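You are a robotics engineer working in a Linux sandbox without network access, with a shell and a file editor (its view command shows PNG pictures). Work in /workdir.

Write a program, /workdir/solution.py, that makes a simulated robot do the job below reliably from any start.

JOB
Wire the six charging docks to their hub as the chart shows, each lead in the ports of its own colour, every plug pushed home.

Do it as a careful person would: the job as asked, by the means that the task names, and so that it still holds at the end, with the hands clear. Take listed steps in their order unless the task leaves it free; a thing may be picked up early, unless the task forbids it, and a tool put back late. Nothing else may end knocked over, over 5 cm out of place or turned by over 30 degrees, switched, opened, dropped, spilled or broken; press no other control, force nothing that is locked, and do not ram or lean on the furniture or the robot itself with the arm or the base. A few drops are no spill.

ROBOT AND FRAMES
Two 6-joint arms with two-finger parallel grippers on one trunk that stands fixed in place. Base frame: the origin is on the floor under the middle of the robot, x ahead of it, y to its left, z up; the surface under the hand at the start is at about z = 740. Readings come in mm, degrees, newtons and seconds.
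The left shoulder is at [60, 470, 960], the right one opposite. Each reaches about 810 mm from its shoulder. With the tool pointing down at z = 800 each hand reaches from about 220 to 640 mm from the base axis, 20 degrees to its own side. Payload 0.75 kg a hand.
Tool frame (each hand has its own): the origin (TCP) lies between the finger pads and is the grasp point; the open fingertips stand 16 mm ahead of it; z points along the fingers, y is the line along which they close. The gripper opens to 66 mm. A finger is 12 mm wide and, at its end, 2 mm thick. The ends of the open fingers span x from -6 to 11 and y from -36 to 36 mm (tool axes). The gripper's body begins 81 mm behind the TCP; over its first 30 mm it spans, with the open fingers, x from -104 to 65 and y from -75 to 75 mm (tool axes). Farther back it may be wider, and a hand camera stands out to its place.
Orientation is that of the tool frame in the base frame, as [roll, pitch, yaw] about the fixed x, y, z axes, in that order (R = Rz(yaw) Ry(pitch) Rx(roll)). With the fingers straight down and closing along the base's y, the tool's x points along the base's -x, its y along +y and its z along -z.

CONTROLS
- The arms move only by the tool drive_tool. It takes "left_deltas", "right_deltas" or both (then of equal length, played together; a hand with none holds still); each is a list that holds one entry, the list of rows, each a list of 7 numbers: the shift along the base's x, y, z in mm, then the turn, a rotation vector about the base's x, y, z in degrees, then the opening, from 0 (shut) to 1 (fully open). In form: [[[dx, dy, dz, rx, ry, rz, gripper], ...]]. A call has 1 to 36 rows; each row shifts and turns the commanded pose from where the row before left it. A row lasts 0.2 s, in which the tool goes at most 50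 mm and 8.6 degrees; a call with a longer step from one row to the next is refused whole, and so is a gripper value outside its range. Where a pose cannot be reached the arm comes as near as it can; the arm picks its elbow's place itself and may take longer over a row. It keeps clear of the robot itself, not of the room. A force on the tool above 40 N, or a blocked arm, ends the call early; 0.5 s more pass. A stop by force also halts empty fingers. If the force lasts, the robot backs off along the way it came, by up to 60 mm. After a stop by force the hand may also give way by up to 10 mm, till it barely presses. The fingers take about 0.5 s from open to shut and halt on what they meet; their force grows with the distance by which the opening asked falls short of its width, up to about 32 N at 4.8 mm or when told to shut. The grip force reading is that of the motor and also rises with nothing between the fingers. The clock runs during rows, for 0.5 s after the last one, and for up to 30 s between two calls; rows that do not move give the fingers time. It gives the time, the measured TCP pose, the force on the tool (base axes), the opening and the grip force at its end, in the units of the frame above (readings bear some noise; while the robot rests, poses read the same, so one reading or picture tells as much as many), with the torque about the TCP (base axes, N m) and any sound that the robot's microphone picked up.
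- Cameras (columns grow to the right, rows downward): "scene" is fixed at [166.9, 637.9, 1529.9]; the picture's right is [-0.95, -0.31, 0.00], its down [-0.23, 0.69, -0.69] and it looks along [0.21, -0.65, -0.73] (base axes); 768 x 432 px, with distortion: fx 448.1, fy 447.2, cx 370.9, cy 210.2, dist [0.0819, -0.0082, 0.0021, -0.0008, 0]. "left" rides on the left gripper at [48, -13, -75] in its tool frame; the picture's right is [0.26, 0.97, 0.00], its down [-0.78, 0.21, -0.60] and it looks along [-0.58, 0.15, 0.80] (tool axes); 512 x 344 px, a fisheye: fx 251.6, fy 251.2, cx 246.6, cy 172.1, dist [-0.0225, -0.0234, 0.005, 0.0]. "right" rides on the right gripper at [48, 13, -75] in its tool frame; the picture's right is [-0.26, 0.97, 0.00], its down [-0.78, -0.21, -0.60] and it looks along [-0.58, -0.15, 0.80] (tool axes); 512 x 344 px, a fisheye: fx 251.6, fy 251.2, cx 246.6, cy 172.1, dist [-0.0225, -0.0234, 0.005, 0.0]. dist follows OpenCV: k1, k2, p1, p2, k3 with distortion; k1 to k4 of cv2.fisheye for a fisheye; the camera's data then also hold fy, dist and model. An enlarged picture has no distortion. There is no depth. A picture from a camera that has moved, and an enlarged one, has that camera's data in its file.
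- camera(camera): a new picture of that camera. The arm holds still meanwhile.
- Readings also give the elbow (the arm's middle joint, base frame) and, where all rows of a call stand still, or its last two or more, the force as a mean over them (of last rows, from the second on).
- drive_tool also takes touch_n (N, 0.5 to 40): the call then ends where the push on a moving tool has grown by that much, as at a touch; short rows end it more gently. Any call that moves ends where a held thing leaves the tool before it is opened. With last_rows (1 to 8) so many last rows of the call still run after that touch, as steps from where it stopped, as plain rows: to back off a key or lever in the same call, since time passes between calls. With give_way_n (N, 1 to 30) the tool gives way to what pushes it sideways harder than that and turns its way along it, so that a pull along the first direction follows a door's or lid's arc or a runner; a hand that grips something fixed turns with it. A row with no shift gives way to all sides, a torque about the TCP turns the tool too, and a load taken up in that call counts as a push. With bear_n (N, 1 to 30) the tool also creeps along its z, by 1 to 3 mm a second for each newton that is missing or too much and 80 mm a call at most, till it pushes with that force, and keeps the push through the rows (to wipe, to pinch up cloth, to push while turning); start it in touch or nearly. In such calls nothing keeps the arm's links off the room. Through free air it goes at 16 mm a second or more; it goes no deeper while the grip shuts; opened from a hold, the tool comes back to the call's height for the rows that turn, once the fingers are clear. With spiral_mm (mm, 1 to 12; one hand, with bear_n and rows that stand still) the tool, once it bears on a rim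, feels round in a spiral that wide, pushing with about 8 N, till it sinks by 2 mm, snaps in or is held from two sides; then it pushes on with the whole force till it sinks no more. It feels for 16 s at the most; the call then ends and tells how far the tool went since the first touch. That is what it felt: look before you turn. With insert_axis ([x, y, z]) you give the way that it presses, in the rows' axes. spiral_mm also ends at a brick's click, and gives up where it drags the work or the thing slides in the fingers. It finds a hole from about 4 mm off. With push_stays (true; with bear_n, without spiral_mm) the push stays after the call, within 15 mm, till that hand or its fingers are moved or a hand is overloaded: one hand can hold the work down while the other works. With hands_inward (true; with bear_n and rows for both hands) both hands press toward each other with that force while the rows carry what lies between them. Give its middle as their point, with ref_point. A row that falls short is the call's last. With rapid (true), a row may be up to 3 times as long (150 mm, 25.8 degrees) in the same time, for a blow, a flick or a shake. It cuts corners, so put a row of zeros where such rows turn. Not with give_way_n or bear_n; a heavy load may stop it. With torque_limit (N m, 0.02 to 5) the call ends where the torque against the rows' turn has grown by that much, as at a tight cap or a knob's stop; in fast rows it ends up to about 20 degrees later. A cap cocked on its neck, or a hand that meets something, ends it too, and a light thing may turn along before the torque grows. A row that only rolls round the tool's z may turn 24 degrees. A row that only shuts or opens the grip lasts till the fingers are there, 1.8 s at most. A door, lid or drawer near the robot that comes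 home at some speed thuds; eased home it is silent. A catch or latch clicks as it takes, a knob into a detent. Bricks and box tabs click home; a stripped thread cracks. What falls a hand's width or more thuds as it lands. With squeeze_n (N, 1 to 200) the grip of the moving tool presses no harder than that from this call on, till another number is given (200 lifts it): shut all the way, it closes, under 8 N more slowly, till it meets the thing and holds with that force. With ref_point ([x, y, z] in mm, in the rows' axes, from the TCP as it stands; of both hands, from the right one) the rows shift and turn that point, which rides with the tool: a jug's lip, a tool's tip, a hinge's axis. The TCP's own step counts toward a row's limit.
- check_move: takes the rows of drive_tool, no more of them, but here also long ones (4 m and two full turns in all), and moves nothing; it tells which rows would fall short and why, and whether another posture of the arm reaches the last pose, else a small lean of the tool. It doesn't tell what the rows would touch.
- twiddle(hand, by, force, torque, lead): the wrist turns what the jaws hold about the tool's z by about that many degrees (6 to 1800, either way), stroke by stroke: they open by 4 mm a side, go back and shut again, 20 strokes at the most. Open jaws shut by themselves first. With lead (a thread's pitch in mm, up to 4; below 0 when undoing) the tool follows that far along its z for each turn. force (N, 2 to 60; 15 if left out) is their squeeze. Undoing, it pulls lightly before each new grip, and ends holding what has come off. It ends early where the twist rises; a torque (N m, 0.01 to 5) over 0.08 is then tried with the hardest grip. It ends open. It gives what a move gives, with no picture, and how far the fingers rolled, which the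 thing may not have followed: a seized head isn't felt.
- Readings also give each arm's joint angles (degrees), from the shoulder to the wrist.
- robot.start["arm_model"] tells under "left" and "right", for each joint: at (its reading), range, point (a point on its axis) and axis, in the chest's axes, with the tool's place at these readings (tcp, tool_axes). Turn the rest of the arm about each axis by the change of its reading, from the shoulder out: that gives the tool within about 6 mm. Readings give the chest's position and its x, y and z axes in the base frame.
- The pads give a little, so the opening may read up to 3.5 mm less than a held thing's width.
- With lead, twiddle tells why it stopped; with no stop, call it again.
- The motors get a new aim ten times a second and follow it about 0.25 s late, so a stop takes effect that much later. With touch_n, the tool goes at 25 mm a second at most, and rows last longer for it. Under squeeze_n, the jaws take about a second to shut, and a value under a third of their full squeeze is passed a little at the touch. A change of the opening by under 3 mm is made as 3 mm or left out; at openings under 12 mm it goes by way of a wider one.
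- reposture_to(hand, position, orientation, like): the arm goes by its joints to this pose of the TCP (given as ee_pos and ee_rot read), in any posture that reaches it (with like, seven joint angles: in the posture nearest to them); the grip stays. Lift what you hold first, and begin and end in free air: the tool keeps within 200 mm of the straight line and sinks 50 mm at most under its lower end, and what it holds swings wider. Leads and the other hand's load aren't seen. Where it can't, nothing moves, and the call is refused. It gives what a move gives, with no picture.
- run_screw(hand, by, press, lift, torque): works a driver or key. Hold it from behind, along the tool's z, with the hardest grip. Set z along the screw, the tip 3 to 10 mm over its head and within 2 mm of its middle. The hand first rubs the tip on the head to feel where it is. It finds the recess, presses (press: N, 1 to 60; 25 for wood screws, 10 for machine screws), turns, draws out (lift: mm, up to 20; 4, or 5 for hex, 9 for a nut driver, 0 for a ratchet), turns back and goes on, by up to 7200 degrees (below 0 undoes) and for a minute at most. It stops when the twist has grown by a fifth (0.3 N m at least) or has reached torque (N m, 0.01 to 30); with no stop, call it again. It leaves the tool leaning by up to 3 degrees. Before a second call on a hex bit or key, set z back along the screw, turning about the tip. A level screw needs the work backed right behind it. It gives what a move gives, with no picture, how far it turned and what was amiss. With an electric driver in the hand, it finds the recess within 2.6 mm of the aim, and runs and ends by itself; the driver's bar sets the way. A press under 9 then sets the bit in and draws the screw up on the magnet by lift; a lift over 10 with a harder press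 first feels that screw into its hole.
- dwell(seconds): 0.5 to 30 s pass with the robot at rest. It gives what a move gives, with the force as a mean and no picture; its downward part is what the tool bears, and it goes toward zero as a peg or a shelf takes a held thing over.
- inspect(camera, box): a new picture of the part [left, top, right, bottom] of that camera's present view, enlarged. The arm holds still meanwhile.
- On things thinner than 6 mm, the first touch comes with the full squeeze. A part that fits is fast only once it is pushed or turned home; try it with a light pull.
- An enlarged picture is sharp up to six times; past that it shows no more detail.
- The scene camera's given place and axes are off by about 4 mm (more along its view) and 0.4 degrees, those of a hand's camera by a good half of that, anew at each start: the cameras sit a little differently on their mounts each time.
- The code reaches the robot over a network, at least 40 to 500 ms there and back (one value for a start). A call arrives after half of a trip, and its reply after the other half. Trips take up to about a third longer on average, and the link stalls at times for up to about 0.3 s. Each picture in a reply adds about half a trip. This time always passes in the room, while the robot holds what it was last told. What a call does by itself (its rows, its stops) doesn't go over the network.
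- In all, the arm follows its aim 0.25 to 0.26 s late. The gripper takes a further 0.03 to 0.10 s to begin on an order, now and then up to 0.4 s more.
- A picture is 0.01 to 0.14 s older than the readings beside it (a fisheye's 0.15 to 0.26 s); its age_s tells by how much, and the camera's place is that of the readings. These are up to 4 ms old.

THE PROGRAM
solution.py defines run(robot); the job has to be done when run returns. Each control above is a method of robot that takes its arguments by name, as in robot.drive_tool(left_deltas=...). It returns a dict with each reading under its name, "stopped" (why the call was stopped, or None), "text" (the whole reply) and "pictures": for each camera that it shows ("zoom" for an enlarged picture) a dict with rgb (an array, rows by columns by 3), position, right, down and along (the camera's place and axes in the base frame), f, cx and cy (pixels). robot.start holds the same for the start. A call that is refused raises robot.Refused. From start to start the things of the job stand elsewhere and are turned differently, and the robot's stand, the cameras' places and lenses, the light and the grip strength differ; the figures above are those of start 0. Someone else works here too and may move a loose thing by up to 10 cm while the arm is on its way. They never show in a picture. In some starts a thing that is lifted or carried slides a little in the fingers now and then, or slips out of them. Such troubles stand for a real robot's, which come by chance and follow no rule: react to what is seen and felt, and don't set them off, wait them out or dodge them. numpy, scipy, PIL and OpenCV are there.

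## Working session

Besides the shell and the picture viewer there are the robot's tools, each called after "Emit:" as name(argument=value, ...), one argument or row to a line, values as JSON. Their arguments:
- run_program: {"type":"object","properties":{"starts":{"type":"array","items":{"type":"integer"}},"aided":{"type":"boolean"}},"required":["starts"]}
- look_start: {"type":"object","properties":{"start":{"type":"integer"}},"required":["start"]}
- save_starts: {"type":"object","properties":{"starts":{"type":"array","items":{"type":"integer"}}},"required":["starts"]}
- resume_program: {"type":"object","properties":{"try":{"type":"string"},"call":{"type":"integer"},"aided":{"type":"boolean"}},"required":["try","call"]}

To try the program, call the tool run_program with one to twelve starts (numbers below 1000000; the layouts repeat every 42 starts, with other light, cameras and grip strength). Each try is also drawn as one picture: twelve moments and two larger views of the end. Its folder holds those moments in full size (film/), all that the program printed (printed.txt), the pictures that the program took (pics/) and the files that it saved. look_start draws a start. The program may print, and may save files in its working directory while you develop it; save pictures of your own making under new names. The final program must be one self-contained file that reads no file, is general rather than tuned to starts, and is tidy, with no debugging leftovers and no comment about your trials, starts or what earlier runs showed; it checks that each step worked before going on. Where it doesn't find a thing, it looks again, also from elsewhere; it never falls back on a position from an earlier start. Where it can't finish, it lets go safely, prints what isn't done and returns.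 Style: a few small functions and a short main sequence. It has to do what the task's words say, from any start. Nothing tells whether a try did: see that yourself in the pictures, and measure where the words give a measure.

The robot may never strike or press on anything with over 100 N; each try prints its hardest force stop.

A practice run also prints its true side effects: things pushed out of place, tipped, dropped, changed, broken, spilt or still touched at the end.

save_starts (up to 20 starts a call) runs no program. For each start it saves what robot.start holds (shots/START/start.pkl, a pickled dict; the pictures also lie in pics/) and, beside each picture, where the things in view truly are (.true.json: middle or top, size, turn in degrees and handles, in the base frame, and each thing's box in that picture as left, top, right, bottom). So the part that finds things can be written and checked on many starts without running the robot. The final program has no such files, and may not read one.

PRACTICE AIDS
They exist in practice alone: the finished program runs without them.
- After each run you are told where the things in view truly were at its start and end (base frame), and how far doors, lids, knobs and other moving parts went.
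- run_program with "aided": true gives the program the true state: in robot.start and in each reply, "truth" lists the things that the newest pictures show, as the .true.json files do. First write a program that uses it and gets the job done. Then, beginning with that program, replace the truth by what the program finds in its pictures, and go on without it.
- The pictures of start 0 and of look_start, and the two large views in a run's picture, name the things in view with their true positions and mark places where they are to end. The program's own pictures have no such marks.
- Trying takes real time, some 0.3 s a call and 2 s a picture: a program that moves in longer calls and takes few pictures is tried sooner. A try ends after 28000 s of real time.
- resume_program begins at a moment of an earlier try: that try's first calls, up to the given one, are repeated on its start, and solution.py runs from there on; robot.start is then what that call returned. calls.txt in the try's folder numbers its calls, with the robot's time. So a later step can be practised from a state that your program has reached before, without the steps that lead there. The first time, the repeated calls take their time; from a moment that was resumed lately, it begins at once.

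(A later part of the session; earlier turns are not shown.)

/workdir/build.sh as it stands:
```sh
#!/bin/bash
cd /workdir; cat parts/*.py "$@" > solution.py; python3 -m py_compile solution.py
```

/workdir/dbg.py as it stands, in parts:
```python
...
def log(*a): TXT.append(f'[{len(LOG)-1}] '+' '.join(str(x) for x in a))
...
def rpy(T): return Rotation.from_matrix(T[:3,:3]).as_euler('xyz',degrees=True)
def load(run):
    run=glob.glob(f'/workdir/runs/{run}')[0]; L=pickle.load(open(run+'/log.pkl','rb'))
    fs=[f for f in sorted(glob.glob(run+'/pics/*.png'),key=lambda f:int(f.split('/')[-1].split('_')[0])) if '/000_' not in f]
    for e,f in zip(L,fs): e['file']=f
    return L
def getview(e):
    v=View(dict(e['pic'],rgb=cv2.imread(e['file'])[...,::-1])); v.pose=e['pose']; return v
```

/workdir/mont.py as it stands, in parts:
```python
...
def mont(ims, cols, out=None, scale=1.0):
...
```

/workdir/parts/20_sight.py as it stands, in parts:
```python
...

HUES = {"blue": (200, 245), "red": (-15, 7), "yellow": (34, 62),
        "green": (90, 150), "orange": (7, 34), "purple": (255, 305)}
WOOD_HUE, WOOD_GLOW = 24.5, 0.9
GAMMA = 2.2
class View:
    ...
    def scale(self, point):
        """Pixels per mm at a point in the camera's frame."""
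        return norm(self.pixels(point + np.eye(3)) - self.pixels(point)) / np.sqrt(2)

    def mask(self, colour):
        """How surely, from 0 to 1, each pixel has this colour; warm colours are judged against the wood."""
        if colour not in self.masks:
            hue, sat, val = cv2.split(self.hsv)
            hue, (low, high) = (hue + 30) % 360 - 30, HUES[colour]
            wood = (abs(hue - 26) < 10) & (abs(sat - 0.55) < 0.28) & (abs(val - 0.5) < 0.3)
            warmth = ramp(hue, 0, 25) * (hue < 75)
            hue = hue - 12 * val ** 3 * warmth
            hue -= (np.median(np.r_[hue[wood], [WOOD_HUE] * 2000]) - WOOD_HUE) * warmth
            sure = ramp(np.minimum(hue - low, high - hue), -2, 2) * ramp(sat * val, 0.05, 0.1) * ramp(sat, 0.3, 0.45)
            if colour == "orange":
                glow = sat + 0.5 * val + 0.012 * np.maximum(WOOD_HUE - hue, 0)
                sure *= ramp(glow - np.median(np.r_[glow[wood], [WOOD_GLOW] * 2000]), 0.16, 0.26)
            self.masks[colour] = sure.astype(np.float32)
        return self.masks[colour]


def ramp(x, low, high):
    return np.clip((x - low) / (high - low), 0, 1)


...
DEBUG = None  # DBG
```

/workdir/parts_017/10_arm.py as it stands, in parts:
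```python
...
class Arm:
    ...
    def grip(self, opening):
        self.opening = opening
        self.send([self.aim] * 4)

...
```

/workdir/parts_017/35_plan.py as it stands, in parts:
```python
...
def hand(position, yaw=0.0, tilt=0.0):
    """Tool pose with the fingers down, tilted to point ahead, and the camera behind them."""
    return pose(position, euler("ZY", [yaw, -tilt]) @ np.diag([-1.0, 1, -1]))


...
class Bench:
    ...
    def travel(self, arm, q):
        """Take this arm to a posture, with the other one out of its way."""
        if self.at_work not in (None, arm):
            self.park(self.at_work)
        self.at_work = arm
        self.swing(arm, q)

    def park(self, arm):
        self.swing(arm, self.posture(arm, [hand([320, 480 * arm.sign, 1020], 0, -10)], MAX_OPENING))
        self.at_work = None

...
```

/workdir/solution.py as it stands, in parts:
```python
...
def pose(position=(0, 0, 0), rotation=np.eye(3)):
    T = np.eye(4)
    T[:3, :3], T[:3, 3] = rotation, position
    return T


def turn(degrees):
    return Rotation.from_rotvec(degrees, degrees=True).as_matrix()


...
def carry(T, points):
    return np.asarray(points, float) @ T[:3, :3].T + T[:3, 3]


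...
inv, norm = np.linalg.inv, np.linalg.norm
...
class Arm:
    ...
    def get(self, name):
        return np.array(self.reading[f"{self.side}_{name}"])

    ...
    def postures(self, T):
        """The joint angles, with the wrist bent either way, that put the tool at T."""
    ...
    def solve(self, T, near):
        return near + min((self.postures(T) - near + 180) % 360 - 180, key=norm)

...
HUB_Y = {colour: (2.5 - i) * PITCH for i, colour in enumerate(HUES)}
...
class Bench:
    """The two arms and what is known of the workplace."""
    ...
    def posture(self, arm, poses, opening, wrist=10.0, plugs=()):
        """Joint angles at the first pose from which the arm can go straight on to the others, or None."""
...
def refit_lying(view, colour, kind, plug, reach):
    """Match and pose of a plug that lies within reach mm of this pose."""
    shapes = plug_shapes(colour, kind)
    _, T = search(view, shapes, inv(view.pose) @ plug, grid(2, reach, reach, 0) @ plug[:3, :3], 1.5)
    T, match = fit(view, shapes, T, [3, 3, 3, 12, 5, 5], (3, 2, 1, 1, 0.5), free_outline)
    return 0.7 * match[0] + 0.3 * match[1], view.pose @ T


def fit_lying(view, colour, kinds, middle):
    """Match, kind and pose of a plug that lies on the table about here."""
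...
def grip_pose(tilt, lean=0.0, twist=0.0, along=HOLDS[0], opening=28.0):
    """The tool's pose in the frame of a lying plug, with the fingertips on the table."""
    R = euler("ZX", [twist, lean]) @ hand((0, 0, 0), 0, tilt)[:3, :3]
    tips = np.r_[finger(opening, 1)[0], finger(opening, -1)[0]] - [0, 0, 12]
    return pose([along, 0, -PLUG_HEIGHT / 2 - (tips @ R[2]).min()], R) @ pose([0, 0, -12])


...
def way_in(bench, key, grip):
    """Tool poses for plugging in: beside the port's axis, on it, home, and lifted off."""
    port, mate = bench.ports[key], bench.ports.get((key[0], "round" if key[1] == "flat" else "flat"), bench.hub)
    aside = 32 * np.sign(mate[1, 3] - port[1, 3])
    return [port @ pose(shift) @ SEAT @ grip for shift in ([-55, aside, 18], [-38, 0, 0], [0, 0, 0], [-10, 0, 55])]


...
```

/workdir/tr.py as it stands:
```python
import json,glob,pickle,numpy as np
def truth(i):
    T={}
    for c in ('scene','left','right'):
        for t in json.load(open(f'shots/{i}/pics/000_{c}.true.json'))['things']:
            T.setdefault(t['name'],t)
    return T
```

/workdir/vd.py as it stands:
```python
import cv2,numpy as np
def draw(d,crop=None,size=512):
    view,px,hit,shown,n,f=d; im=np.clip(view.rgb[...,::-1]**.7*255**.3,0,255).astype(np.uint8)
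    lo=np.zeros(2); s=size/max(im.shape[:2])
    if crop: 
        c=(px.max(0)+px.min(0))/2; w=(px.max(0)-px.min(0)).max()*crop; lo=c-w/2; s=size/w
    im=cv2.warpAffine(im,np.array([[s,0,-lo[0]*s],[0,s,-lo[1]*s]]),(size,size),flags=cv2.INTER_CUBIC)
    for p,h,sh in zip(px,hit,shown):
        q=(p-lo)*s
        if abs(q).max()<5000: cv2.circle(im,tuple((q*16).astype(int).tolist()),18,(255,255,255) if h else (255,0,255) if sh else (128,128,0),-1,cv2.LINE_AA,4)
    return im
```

View /workdir/v/a.png

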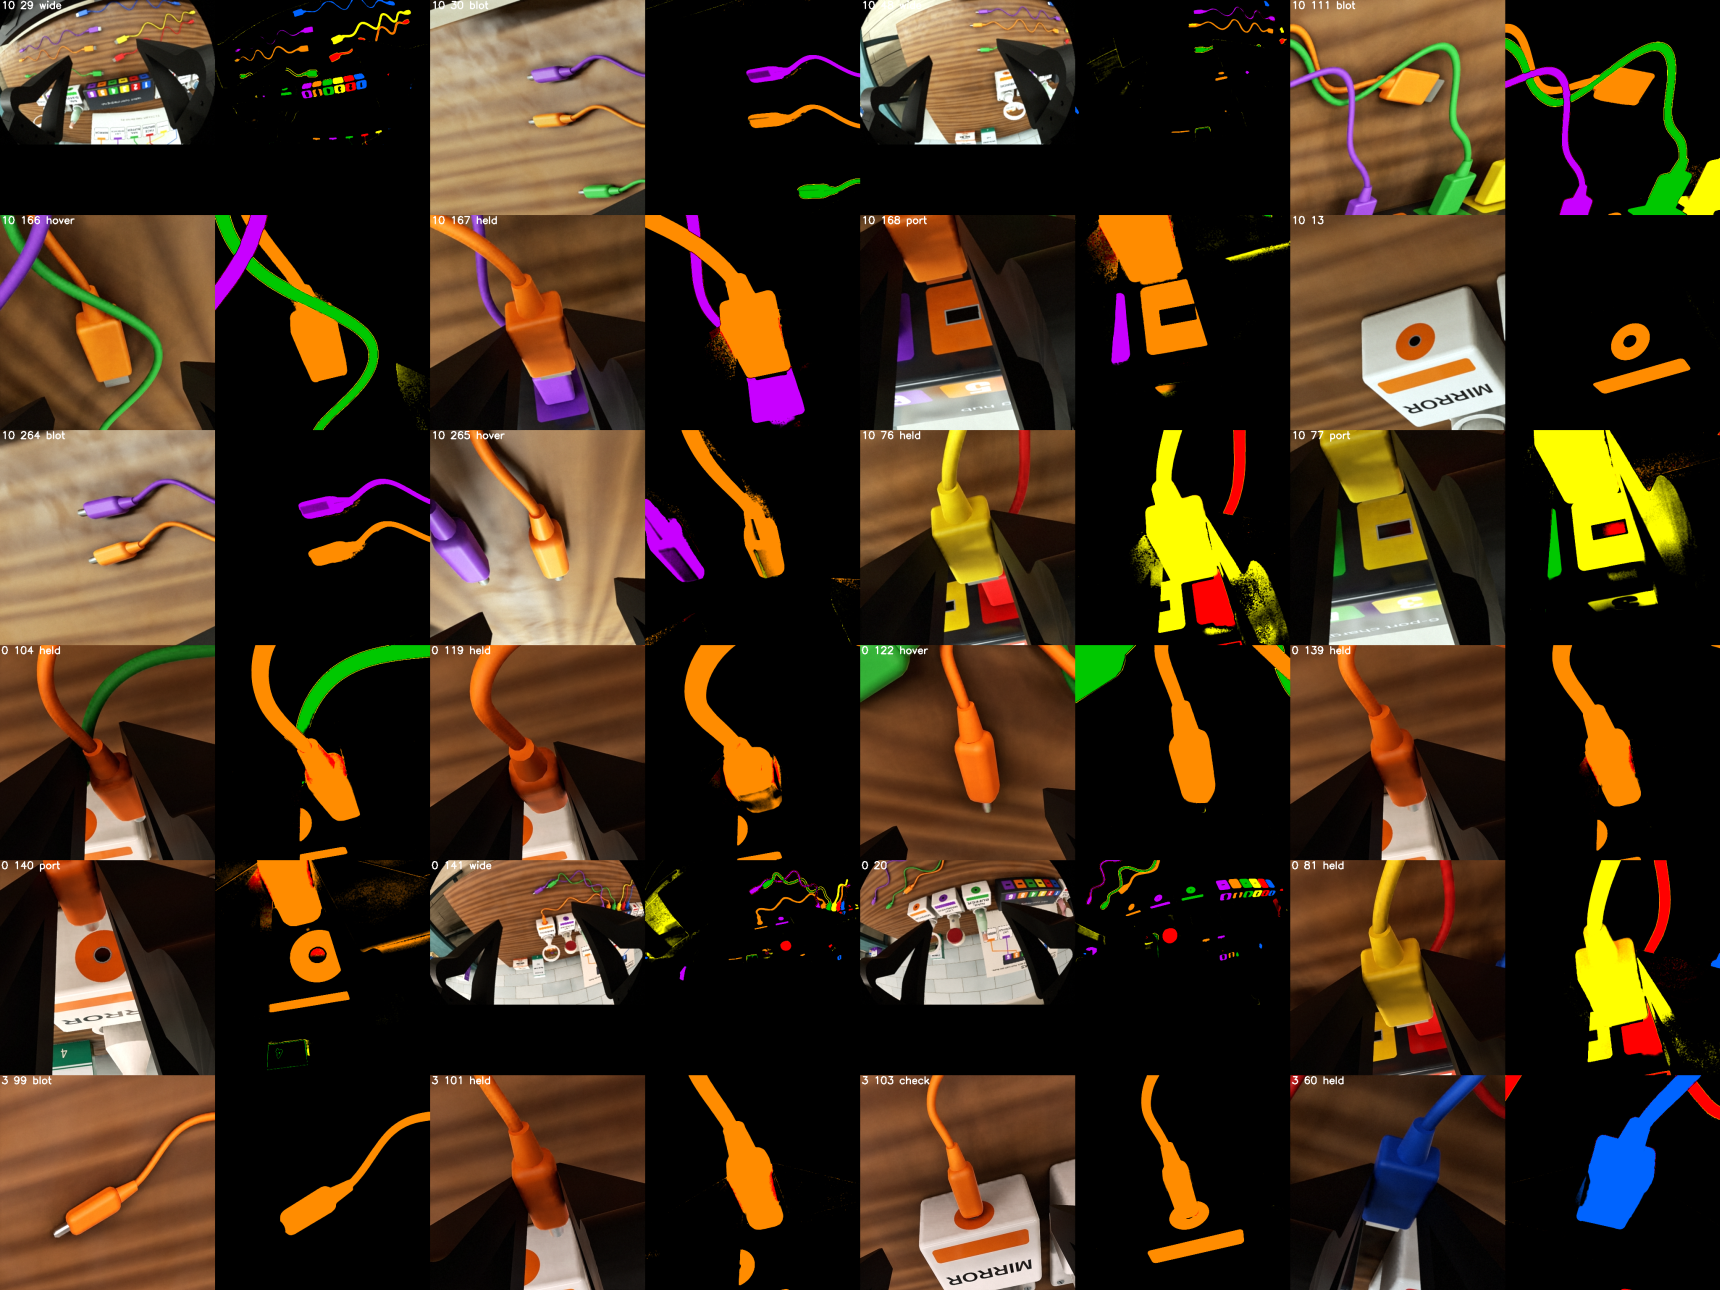

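```bash
cd /workdir && python3 - <<'E'
p='parts/20_sight.py'; s=open(p).read()
a=s.index('HUES = {'); b=s.index('WOOD_HUE,')
s=s[:a]+'''COLOURS = {  # in the order of the hub's ports: lowest and highest hue, least saturation, least chroma
    "blue": (200, 245, 0.35, 0.07), "red": (-15, 7, 0.4, 0.1), "yellow": (34, 62, 0.42, 0.18),
    "green": (90, 150, 0.28, 0.07), "orange": (7, 34, 0.35, 0.12), "purple": (255, 305, 0.28, 0.07)}
'''+s[b:]
s=s.replace("hue, (low, high) = (hue + 30) % 360 - 30, HUES[colour]","hue, (low, high, pale, dull) = (hue + 30) % 360 - 30, COLOURS[colour]")
s=s.replace("ramp(sat * val, 0.05, 0.1) * ramp(sat, 0.3, 0.45)","ramp(sat / pale, 0.8, 1.2) * ramp(sat * val / dull, 0.7, 1.3)")
open(p,'w').write(s)
E
sed -i 's/\bHUES\b/COLOURS/g' parts/*.py; ./build.sh dbg.py
cat > t11.py <<'E'
# offline re-fit of 'blot' pictures: t11.py run [max idx]
import sys,re,time,solution as S
from solution import *
from vd import draw
from mont import mont
run=sys.argv[1]; L=load(run); want=eval(sys.argv[2]); ims=[]
for l in open(f'runs/{run}/log.txt'):
    m=re.match(r'\[(\d+)\] lying (\w+) (\w+) \[(.*?)\] \[(.*?)\]',l)
    if m and int(m[1]) in want:
        k=int(m[1]); v=getview(L[k]); mid=np.array(m[5].split(),float); old=np.array(m[4].split(),float); mid[2]=746
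        r,kind,T=fit_lying(v,m[2],{'flat','round'},mid)
        print(k,m[2],m[3],old.max(),'->',kind,round(r,2),T[:3,3],rpy(T),'dist',round(norm(v.pose[:3,3]-T[:3,3])),'scale',round(v.scale(carry(inv(v.pose),T[:3,3])),1))
        S.DEBUG=[]; refit_lying(v,m[2],kind,T,0); im=draw(S.DEBUG[-1],1.8,300); cv2.putText(im,f'{k} {kind} {r:.2f}',(3,18),0,.6,(255,255,255),2); ims.append(im); S.DEBUG=None
mont(ims,6,'v/a.png',1)
E
python3 t11.py 017_start10 "[21,22,30,33,39,41,44,49,51,55,56,58,60,80,104,111,114,122,171,173,227,235,282,288]"
```

```text
21 blue round 0.84 -> round 0.84 [215.43 134.52 745.86] [ 8.62  2.37 89.42] dist 440 scale 3.7
22 blue flat 0.89 -> flat 0.92 [ 207.71 -207.86  744.59] [  0.03  -0.19 -91.3 ] dist 357 scale 4.7
30 orange round 0.46 -> flat 0.52 [ 278.83 -547.26  748.32] [84.36 -0.46 80.11] dist 531 scale 2.9
33 orange round 0.38 -> flat 0.52 [ 277.41 -546.49  747.88] [79.77 -1.09 82.54] dist 518 scale 1.4
39 orange round 0.28 -> round 0.24 [ 734.81 -548.51  746.42] [ 0.2  2.1 91.7] dist 585 scale 3.3
41 orange round 0.39 -> flat 0.39 [ 278.61 -548.98  749.36] [87.   -0.98 81.17] dist 406 scale 3.1
44 orange round 0.22 -> round 0.26 [ 759.08 -704.09  746.8 ] [ -0.22  -0.74 -74.51] dist 601 scale 3.4
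49 orange flat 0.25 -> flat 0.29 [ 329.33 -241.79  745.68] [ 1.69 -0.22 89.89] dist 484 scale 1.5
51 orange round 0.18 -> flat 0.24 [ 328.84 -240.2   745.6 ] [-0.42  0.18 89.55] dist 475 scale 2.7
55 purple flat 0.55 -> flat 0.54 [ 273.57 -189.39  748.15] [74.63 -0.83 83.84] dist 350 scale 4.6
56 purple flat 0.47 -> round 0.85 [ 238.49 -529.    745.33] [ -3.93  -0.06 -96.22] dist 421 scale 3.9
58 purple round 0.52 -> round 0.56 [ 237.62 -528.61  745.07] [ -5.7    1.63 -94.05] dist 401 scale 1.9
60 purple flat 0.49 -> flat 0.48 [ 272.5  -189.36  745.49] [ 1.01  0.28 84.46] dist 341 scale 5.1
80 purple flat 0.76 -> flat 0.67 [ 273.4  -189.35  742.55] [ 1.38  3.15 84.59] dist 347 scale 5.0
104 orange flat 0.33 -> flat 0.47 [ 275.99 -547.13  748.6 ] [86.28 -1.94 87.48] dist 515 scale 1.4
111 orange flat 0.25 -> flat 0.35 [ 357.23 -224.25  746.25] [   3.31    0.39 -111.36] dist 397 scale 4.4
114 orange round 0.56 -> round 0.77 [ 277.41 -555.89  746.43] [ -0.19   1.14 -98.77] dist 412 scale 3.0
122 orange flat 0.27 -> round 0.28 [ 358.38 -216.72  747.16] [   0.29   -0.2  -111.38] dist 498 scale 2.4
171 green round 0.33 -> flat 0.49 [ 336.32 -430.28  748.17] [ 92.33   0.65 -82.74] dist 340 scale 5.3
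173 green round 0.58 -> round 0.83 [ 336.47 -431.45  745.45] [  2.06   1.16 -82.  ] dist 367 scale 5.3
227 orange round 0.24 -> round 0.95 [ 285.81 -469.71  746.42] [  0.72  -0.2  -88.2 ] dist 384 scale 4.9
235 orange round 0.58 -> round 0.9 [ 285.41 -469.57  746.63] [ -0.97   0.9  -88.34] dist 473 scale 3.5
282 orange round 0.2 -> round 0.95 [ 334.65 -431.85  746.6 ] [  0.71   2.45 -34.18] dist 449 scale 3.9
288 orange round 0.62 -> round 0.84 [ 333.34 -431.36  745.08] [  0.09   3.11 -34.88] dist 430 scale 1.9
```

View /workdir/v/a.png

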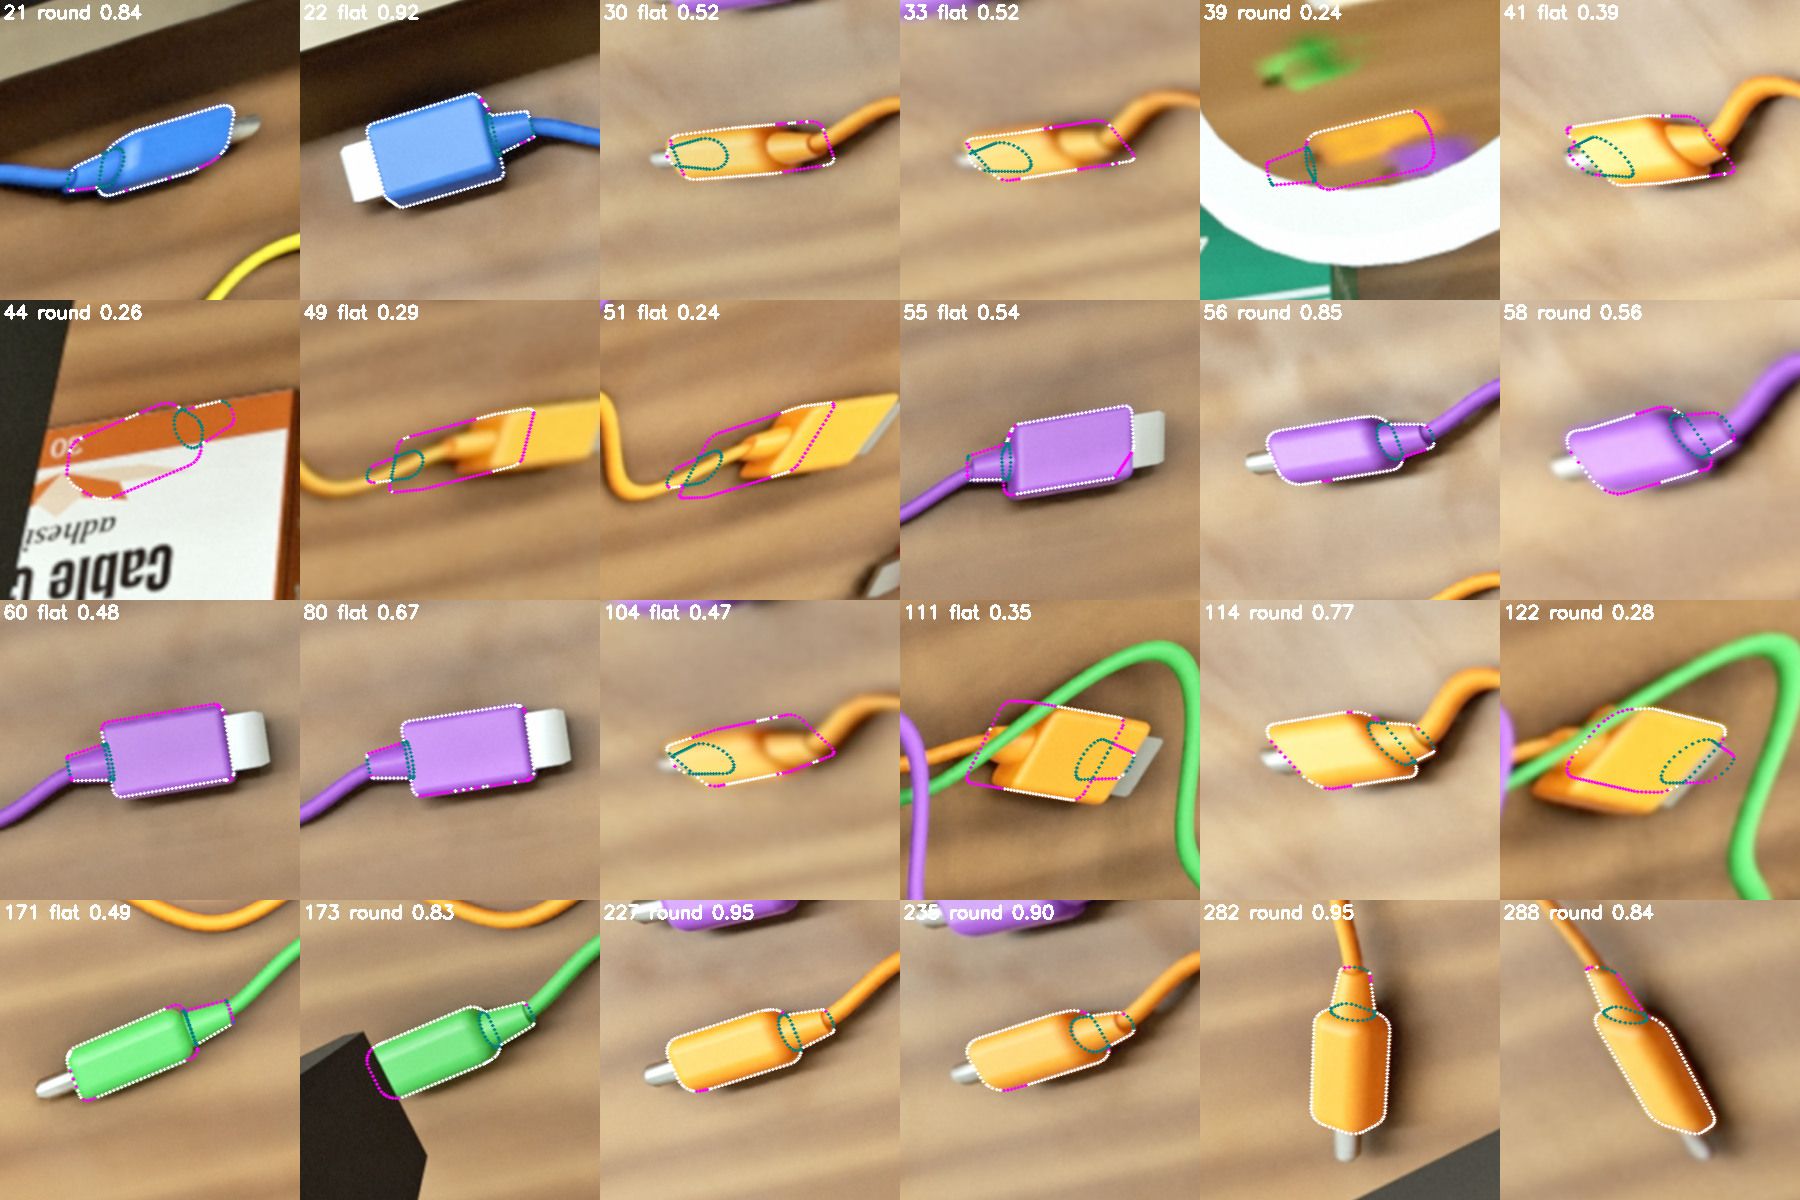

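```bash
cd /workdir
cat > fake.py <<'E'
import pickle
from solution import *
class R:
    class Refused(Exception): pass
def bench(x=452,y=-150,yaw=0,start=10):
    r=R(); r.start=pickle.load(open(f'/workdir/shots/{start}/start.pkl','rb')); b=Bench(r); b.hub=pose([x,y,770],turn([0,0,yaw]))
    b.ports.update({(c,'flat'):b.hub@pose([0,v,0]) for c,v in HUB_Y.items()})
    b.ports.update({(c,'round'):b.hub@pose([0,v,0]) for c,v in dict(red=176,yellow=261,blue=346,green=-176,purple=-261,orange=-346).items()})
    return b
E
cat > f1.py <<'E'
from fake import *
for x in (430,455,490,525,560):
  for y in (-300,-380,-440,-470,-520):
    b=bench(x,y+346); arm=b.arms[1]; key=('orange','round'); s=''
    for roll in (0,15,-15):
      s+=f' | r{roll}:'
      for t in (15,20,25,30,35,40):
        g=pose(rotation=turn([roll,0,0]))@grip_pose(t); P=way_in(b,key,g); q=b.posture(arm,P,20,0)
        s+=' --- ' if q is None else '%4d '%min((arm.solve(T,q)[4] for T in P),key=abs)
    print(x,y,s, 'J3',round(arm.postures(way_in(b,key,grip_pose(25))[0])[0][2]))
E
python3 f1.py; python3 - <<'E'
from tr import *
import numpy as np
for i in range(40):
    T=truth(i); p={k:v for k,v in T.items() if 'plug' in k}
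    xs=[v['centre'][0] if 'centre' in v else v.get('middle',[0])[0] for v in p.values()]
    print(i,int(min(xs)),int(max(xs)),end=' | ')
E
```

```text
430 -300  | r0: ---   17   16   16   20   24  | r15: ---  ---  ---  ---   -8  -16  | r-15: ---   35   33   33   33   36  J3 134
430 -380  | r0: ---   10    8  ---  -12  -17  | r15: ---    8  ---  ---   -9  -17  | r-15: ---   27   26   26   28   30  J3 144
430 -440  | r0: ---    5  ---  ---   -5  -14  | r15: ---   13  ---  ---  -15  -20  | r-15: ---   21   20   21   22  -25  J3 149
430 -470  | r0: ---    4  ---  ---   -4  -13  | r15: ---   17   15  -18  -19  -22  | r-15: ---   18   18   19  -19  -22  J3 150
430 -520  | r0: ---    6  ---  ---  ---  -14  | r15: ---   22   20   22  -24  -27  | r-15: ---   14   13  -12  -13  -19  J3 150
455 -300  | r0: ---   18   16   15   18   22  | r15: ---    6  ---  ---   -5  -14  | r-15: ---   36   33   32   32   34  J3 130
455 -380  | r0: ---   11    8  ---  -11  -15  | r15: ---    9  ---  ---   -8  -15  | r-15: ---   28   26   25   27   29  J3 139
455 -440  | r0: ---    7  ---  ---   -4  -12  | r15: ---   14   12  ---  -14  -18  | r-15: ---   22   20   20   21  -23  J3 144
455 -470  | r0: ---    7  ---  ---   -2  -11  | r15: ---   17   15  -17  -18  -21  | r-15: ---   19   18   18  -18  -21  J3 145
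455 -520  | r0: ---    8    2  ---  ---  -13  | r15: ---   22   20   21  -23  -25  | r-15: ---   15   13  -13  -12  -17  J3 145
490 -300  | r0: ---   20   16   15   16   20  | r15: ---    9  ---  ---   -2  -10  | r-15: ---   37   34   32   32   33  J3 124
490 -380  | r0: ---   14    8  ---  -10  -13  | r15: ---   12    6  ---  ---  -12  | r-15: ---   29   26   25   25   27  J3 133
490 -440  | r0: ---   11    3  ---  ---   -9  | r15: ---   16   12  ---  ---  -16  | r-15: ---   23   20   19   20  -21  J3 137
490 -470  | r0: ---   10    2  ---    0   -8  | r15: ---   19   15   15  -17  -19  | r-15: ---   20   18   17  -17  -19  J3 138
490 -520  | r0: ---   11    5  ---  ---  -10  | r15: ---   23   20   20  -22  -23  | r-15: ---   16   13   13  -11  -15  J3 138
525 -300  | r0: ---   23   18   15   15   18  | r15: ---   13    6  ---  ---   -7  | r-15: ---   38   35   32   31   31  J3 117
525 -380  | r0: ---   17   10    8  ---  -10  | r15: ---   15    8  ---  ---   -9  | r-15: ---   30   27   25   24   26  J3 126
525 -440  | r0: ---   15    7  ---  ---   -6  | r15: ---   19   13   11  ---  -14  | r-15: ---   25   21   19   19  -20  J3 129
525 -470  | r0: ---   14    6  ---  ---   -5  | r15: ---   21   16   14  -17  -17  | r-15: ---   22   18   17   17  -17  J3 130
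525 -520  | r0: ---   15    8  ---  ---   -7  | r15: ---   25   21   19   20  -22  | r-15: ---   19   14   12  -11  -12  J3 131
560 -300  | r0: ---   26   20   16   15   16  | r15: ---   17    9  ---  ---   -3  | r-15: ---   40   36   33   31   30  J3 110
560 -380  | r0: ---   21   13    8  ---   -9  | r15: ---   19   11    6  ---   -7  | r-15: ---   33   28   25   24   24  J3 118
560 -440  | r0: ---   19   11    3  ---   -3  | r15: ---   22   15   11  ---  -13  | r-15: ---   27   22   19   18   19  J3 122
560 -470  | r0: ---   18   10    2  ---   -1  | r15: ---   23   18   14  -15  -16  | r-15: ---   25   20   17   16  -16  J3 123
560 -520  | r0: ---   19   11    3  ---  ---  | r15: ---   27   22   19   19  -21  | r-15: ---   22   16   12  -12  -11  J3 123
0 314 520 | 1 229 430 | 2 263 466 | 3 261 458 | 4 262 451 | 5 261 414 | 6 263 535 | 7 293 588 | 8 277 477 | 9 260 473 | 10 210 420 | 11 267 476 | 12 239 416 | 13 268 476 | 14 260 458 | 15 212 404 | 16 274 467 | 17 311 598 | 18 207 415 | 19 328 638 | 20 260 459 | 21 261 549 | 22 258 488 | 23 257 483 | 24 232 427 | 25 314 507 | 26 292 474 | 27 274 462 | 28 257 484 | 29 284 482 | 30 297 468 | 31 306 509 | 32 264 471 | 33 316 618 | 34 258 476 | 35 269 472 | 36 273 523 | 37 329 546 | 38 306 530 | 39 230 420 | 
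```

```bash
cd /workdir
cat parts/10_arm.py parts/20_sight.py parts/30_shapes.py parts/35_plan.py dbg.py > solution.py; cat >> solution.py <<'E'
def run(robot):
    b=Bench(robot); arm=b.arms[1]
    for a in b.arms: b.park(a)
    arm.grip(10)
    for y in (-200,-520):
      for tilt in (-22,-32,-42):
        T=hand([280,y,800],0,tilt); q=arm.postures(T)[0]
        b.travel(arm,q)
        z=760-arm.aim[2,3]
        rows=[[240-arm.aim[0,3],0,z,0,0,0,.15]]+[[-4,0,0,0,0,0,.15]]*22
        r=robot.check_move(right_deltas=[rows])
        print(y,tilt,q,r['text'][:420])
E
```

```text
(no output)
```

Emit:
run_program(
  starts=[10],
)

```text
start 10: the program ran to its end; ended at 20 s after 18 calls; force stops 0; side effects: none; picture: runs/018_start10/film.png
truly, at the start (base frame, mm): blue lead middle [210.0, -39.0, 742.0]; flat blue plug middle [210.0, -209.0, 746.0], turned 180.0 degrees; round blue plug middle [211.0, 130.0, 746.0], turned 0.0 degrees; yellow lead middle [282.0, 54.0, 742.0]; flat yellow plug middle [324.0, -110.0, 746.0], turned -166.0 degrees; round yellow plug middle [239.0, 218.0, 746.0], turned 14.0 degrees; red lead middle [330.0, 34.0, 742.0]; flat red plug middle [379.0, -129.0, 746.0], turned -163.0 degrees; round red plug middle [281.0, 196.0, 746.0], turned 17.0 degrees; green lead middle [394.0, -382.0, 742.0]; flat green plug middle [420.0, -215.0, 746.0], turned -9.0 degrees; round green plug middle [368.0, -551.0, 746.0], turned 171.0 degrees; purple lead middle [259.0, -359.0, 742.0]; flat purple plug middle [274.0, -190.0, 746.0], turned -5.0 degrees; round purple plug middle [245.0, -528.0, 746.0], turned 175.0 degrees; orange lead middle [308.0, -387.0, 742.0]
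truly, at the end (base frame, mm): blue lead middle [210.0, -39.0, 742.0]; flat blue plug middle [210.0, -209.0, 746.0], turned 180.0 degrees; round blue plug middle [211.0, 130.0, 746.0], turned 0.0 degrees; yellow lead middle [282.0, 54.0, 742.0]; flat yellow plug middle [324.0, -110.0, 746.0], turned -166.0 degrees; round yellow plug middle [239.0, 218.0, 746.0], turned 14.0 degrees; red lead middle [330.0, 34.0, 742.0]; flat red plug middle [379.0, -129.0, 746.0], turned -163.0 degrees; round red plug middle [281.0, 196.0, 746.0], turned 17.0 degrees; green lead middle [394.0, -382.0, 742.0]; flat green plug middle [420.0, -215.0, 746.0], turned -9.0 degrees; round green plug middle [368.0, -551.0, 746.0], turned 171.0 degrees; purple lead middle [259.0, -359.0, 742.0]; flat purple plug middle [274.0, -190.0, 746.0], turned -5.0 degrees; round purple plug middle [245.0, -528.0, 746.0], turned 175.0 degrees; orange lead middle [308.0, -387.0, 742.0]
-200 -22 [ 42.48  27.18 108.45  16.66  62.04  32.29] right hand would fall short: row 15, 16, 17, 18, 19, 20, 21, 22, 23 (row 15: the arm would meet the robot's body; short by 4.0 mm and 0.0 degrees; no clear posture reaches the last pose from here)
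-200 -32 [ 39.64  32.39 102.59  20.84  71.94  28.3 ] right hand would fall short: row 16, 17, 18, 19, 20, 21, 22, 23 (row 16: the arm would meet the robot's body; short by 6.0 mm and 0.0 degrees; no clear posture reaches the last pose from here)
-200 -42 [37.35 38.05 96.67 24.23 81.71 25.79] right hand would fall short: row 16, 17, 18, 19, 20, 21, 22, 23 (row 16: the arm would meet the robot's body; short by 5.0 mm and 0.0 degrees; no clear posture reaches the last pose from here)
-520 -22 [ -9.63  14.61 131.85  -4.36  55.38  -6.5 ] right hand would fall short: row 13, 14, 15, 16, 17, 18, 19, 20, 21, 22, 23 (row 13: the arm would meet the robot's body; short by 7.0 mm and 0.0 degrees; no clear posture reaches the last pose from here)
-520 -32 [ -8.73  20.97 125.27  -5.06  65.59  -5.37] right hand would fall short: row 16, 17, 18, 19, 20, 21, 22, 23 (row 16: the arm would meet the robot's body; short by 6.0 mm and 0.0 degrees; no clear posture reaches the last pose from here)
-520 -42 [ -8.05  27.53 118.93  -5.55  75.37  -4.64] right hand would fall short: row 16, 17, 18, 19, 20, 21, 22, 23 (row 16: the arm would meet the robot's body; short by 5.0 mm and 0.0 degrees; no clear posture reaches the last pose from here)
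```

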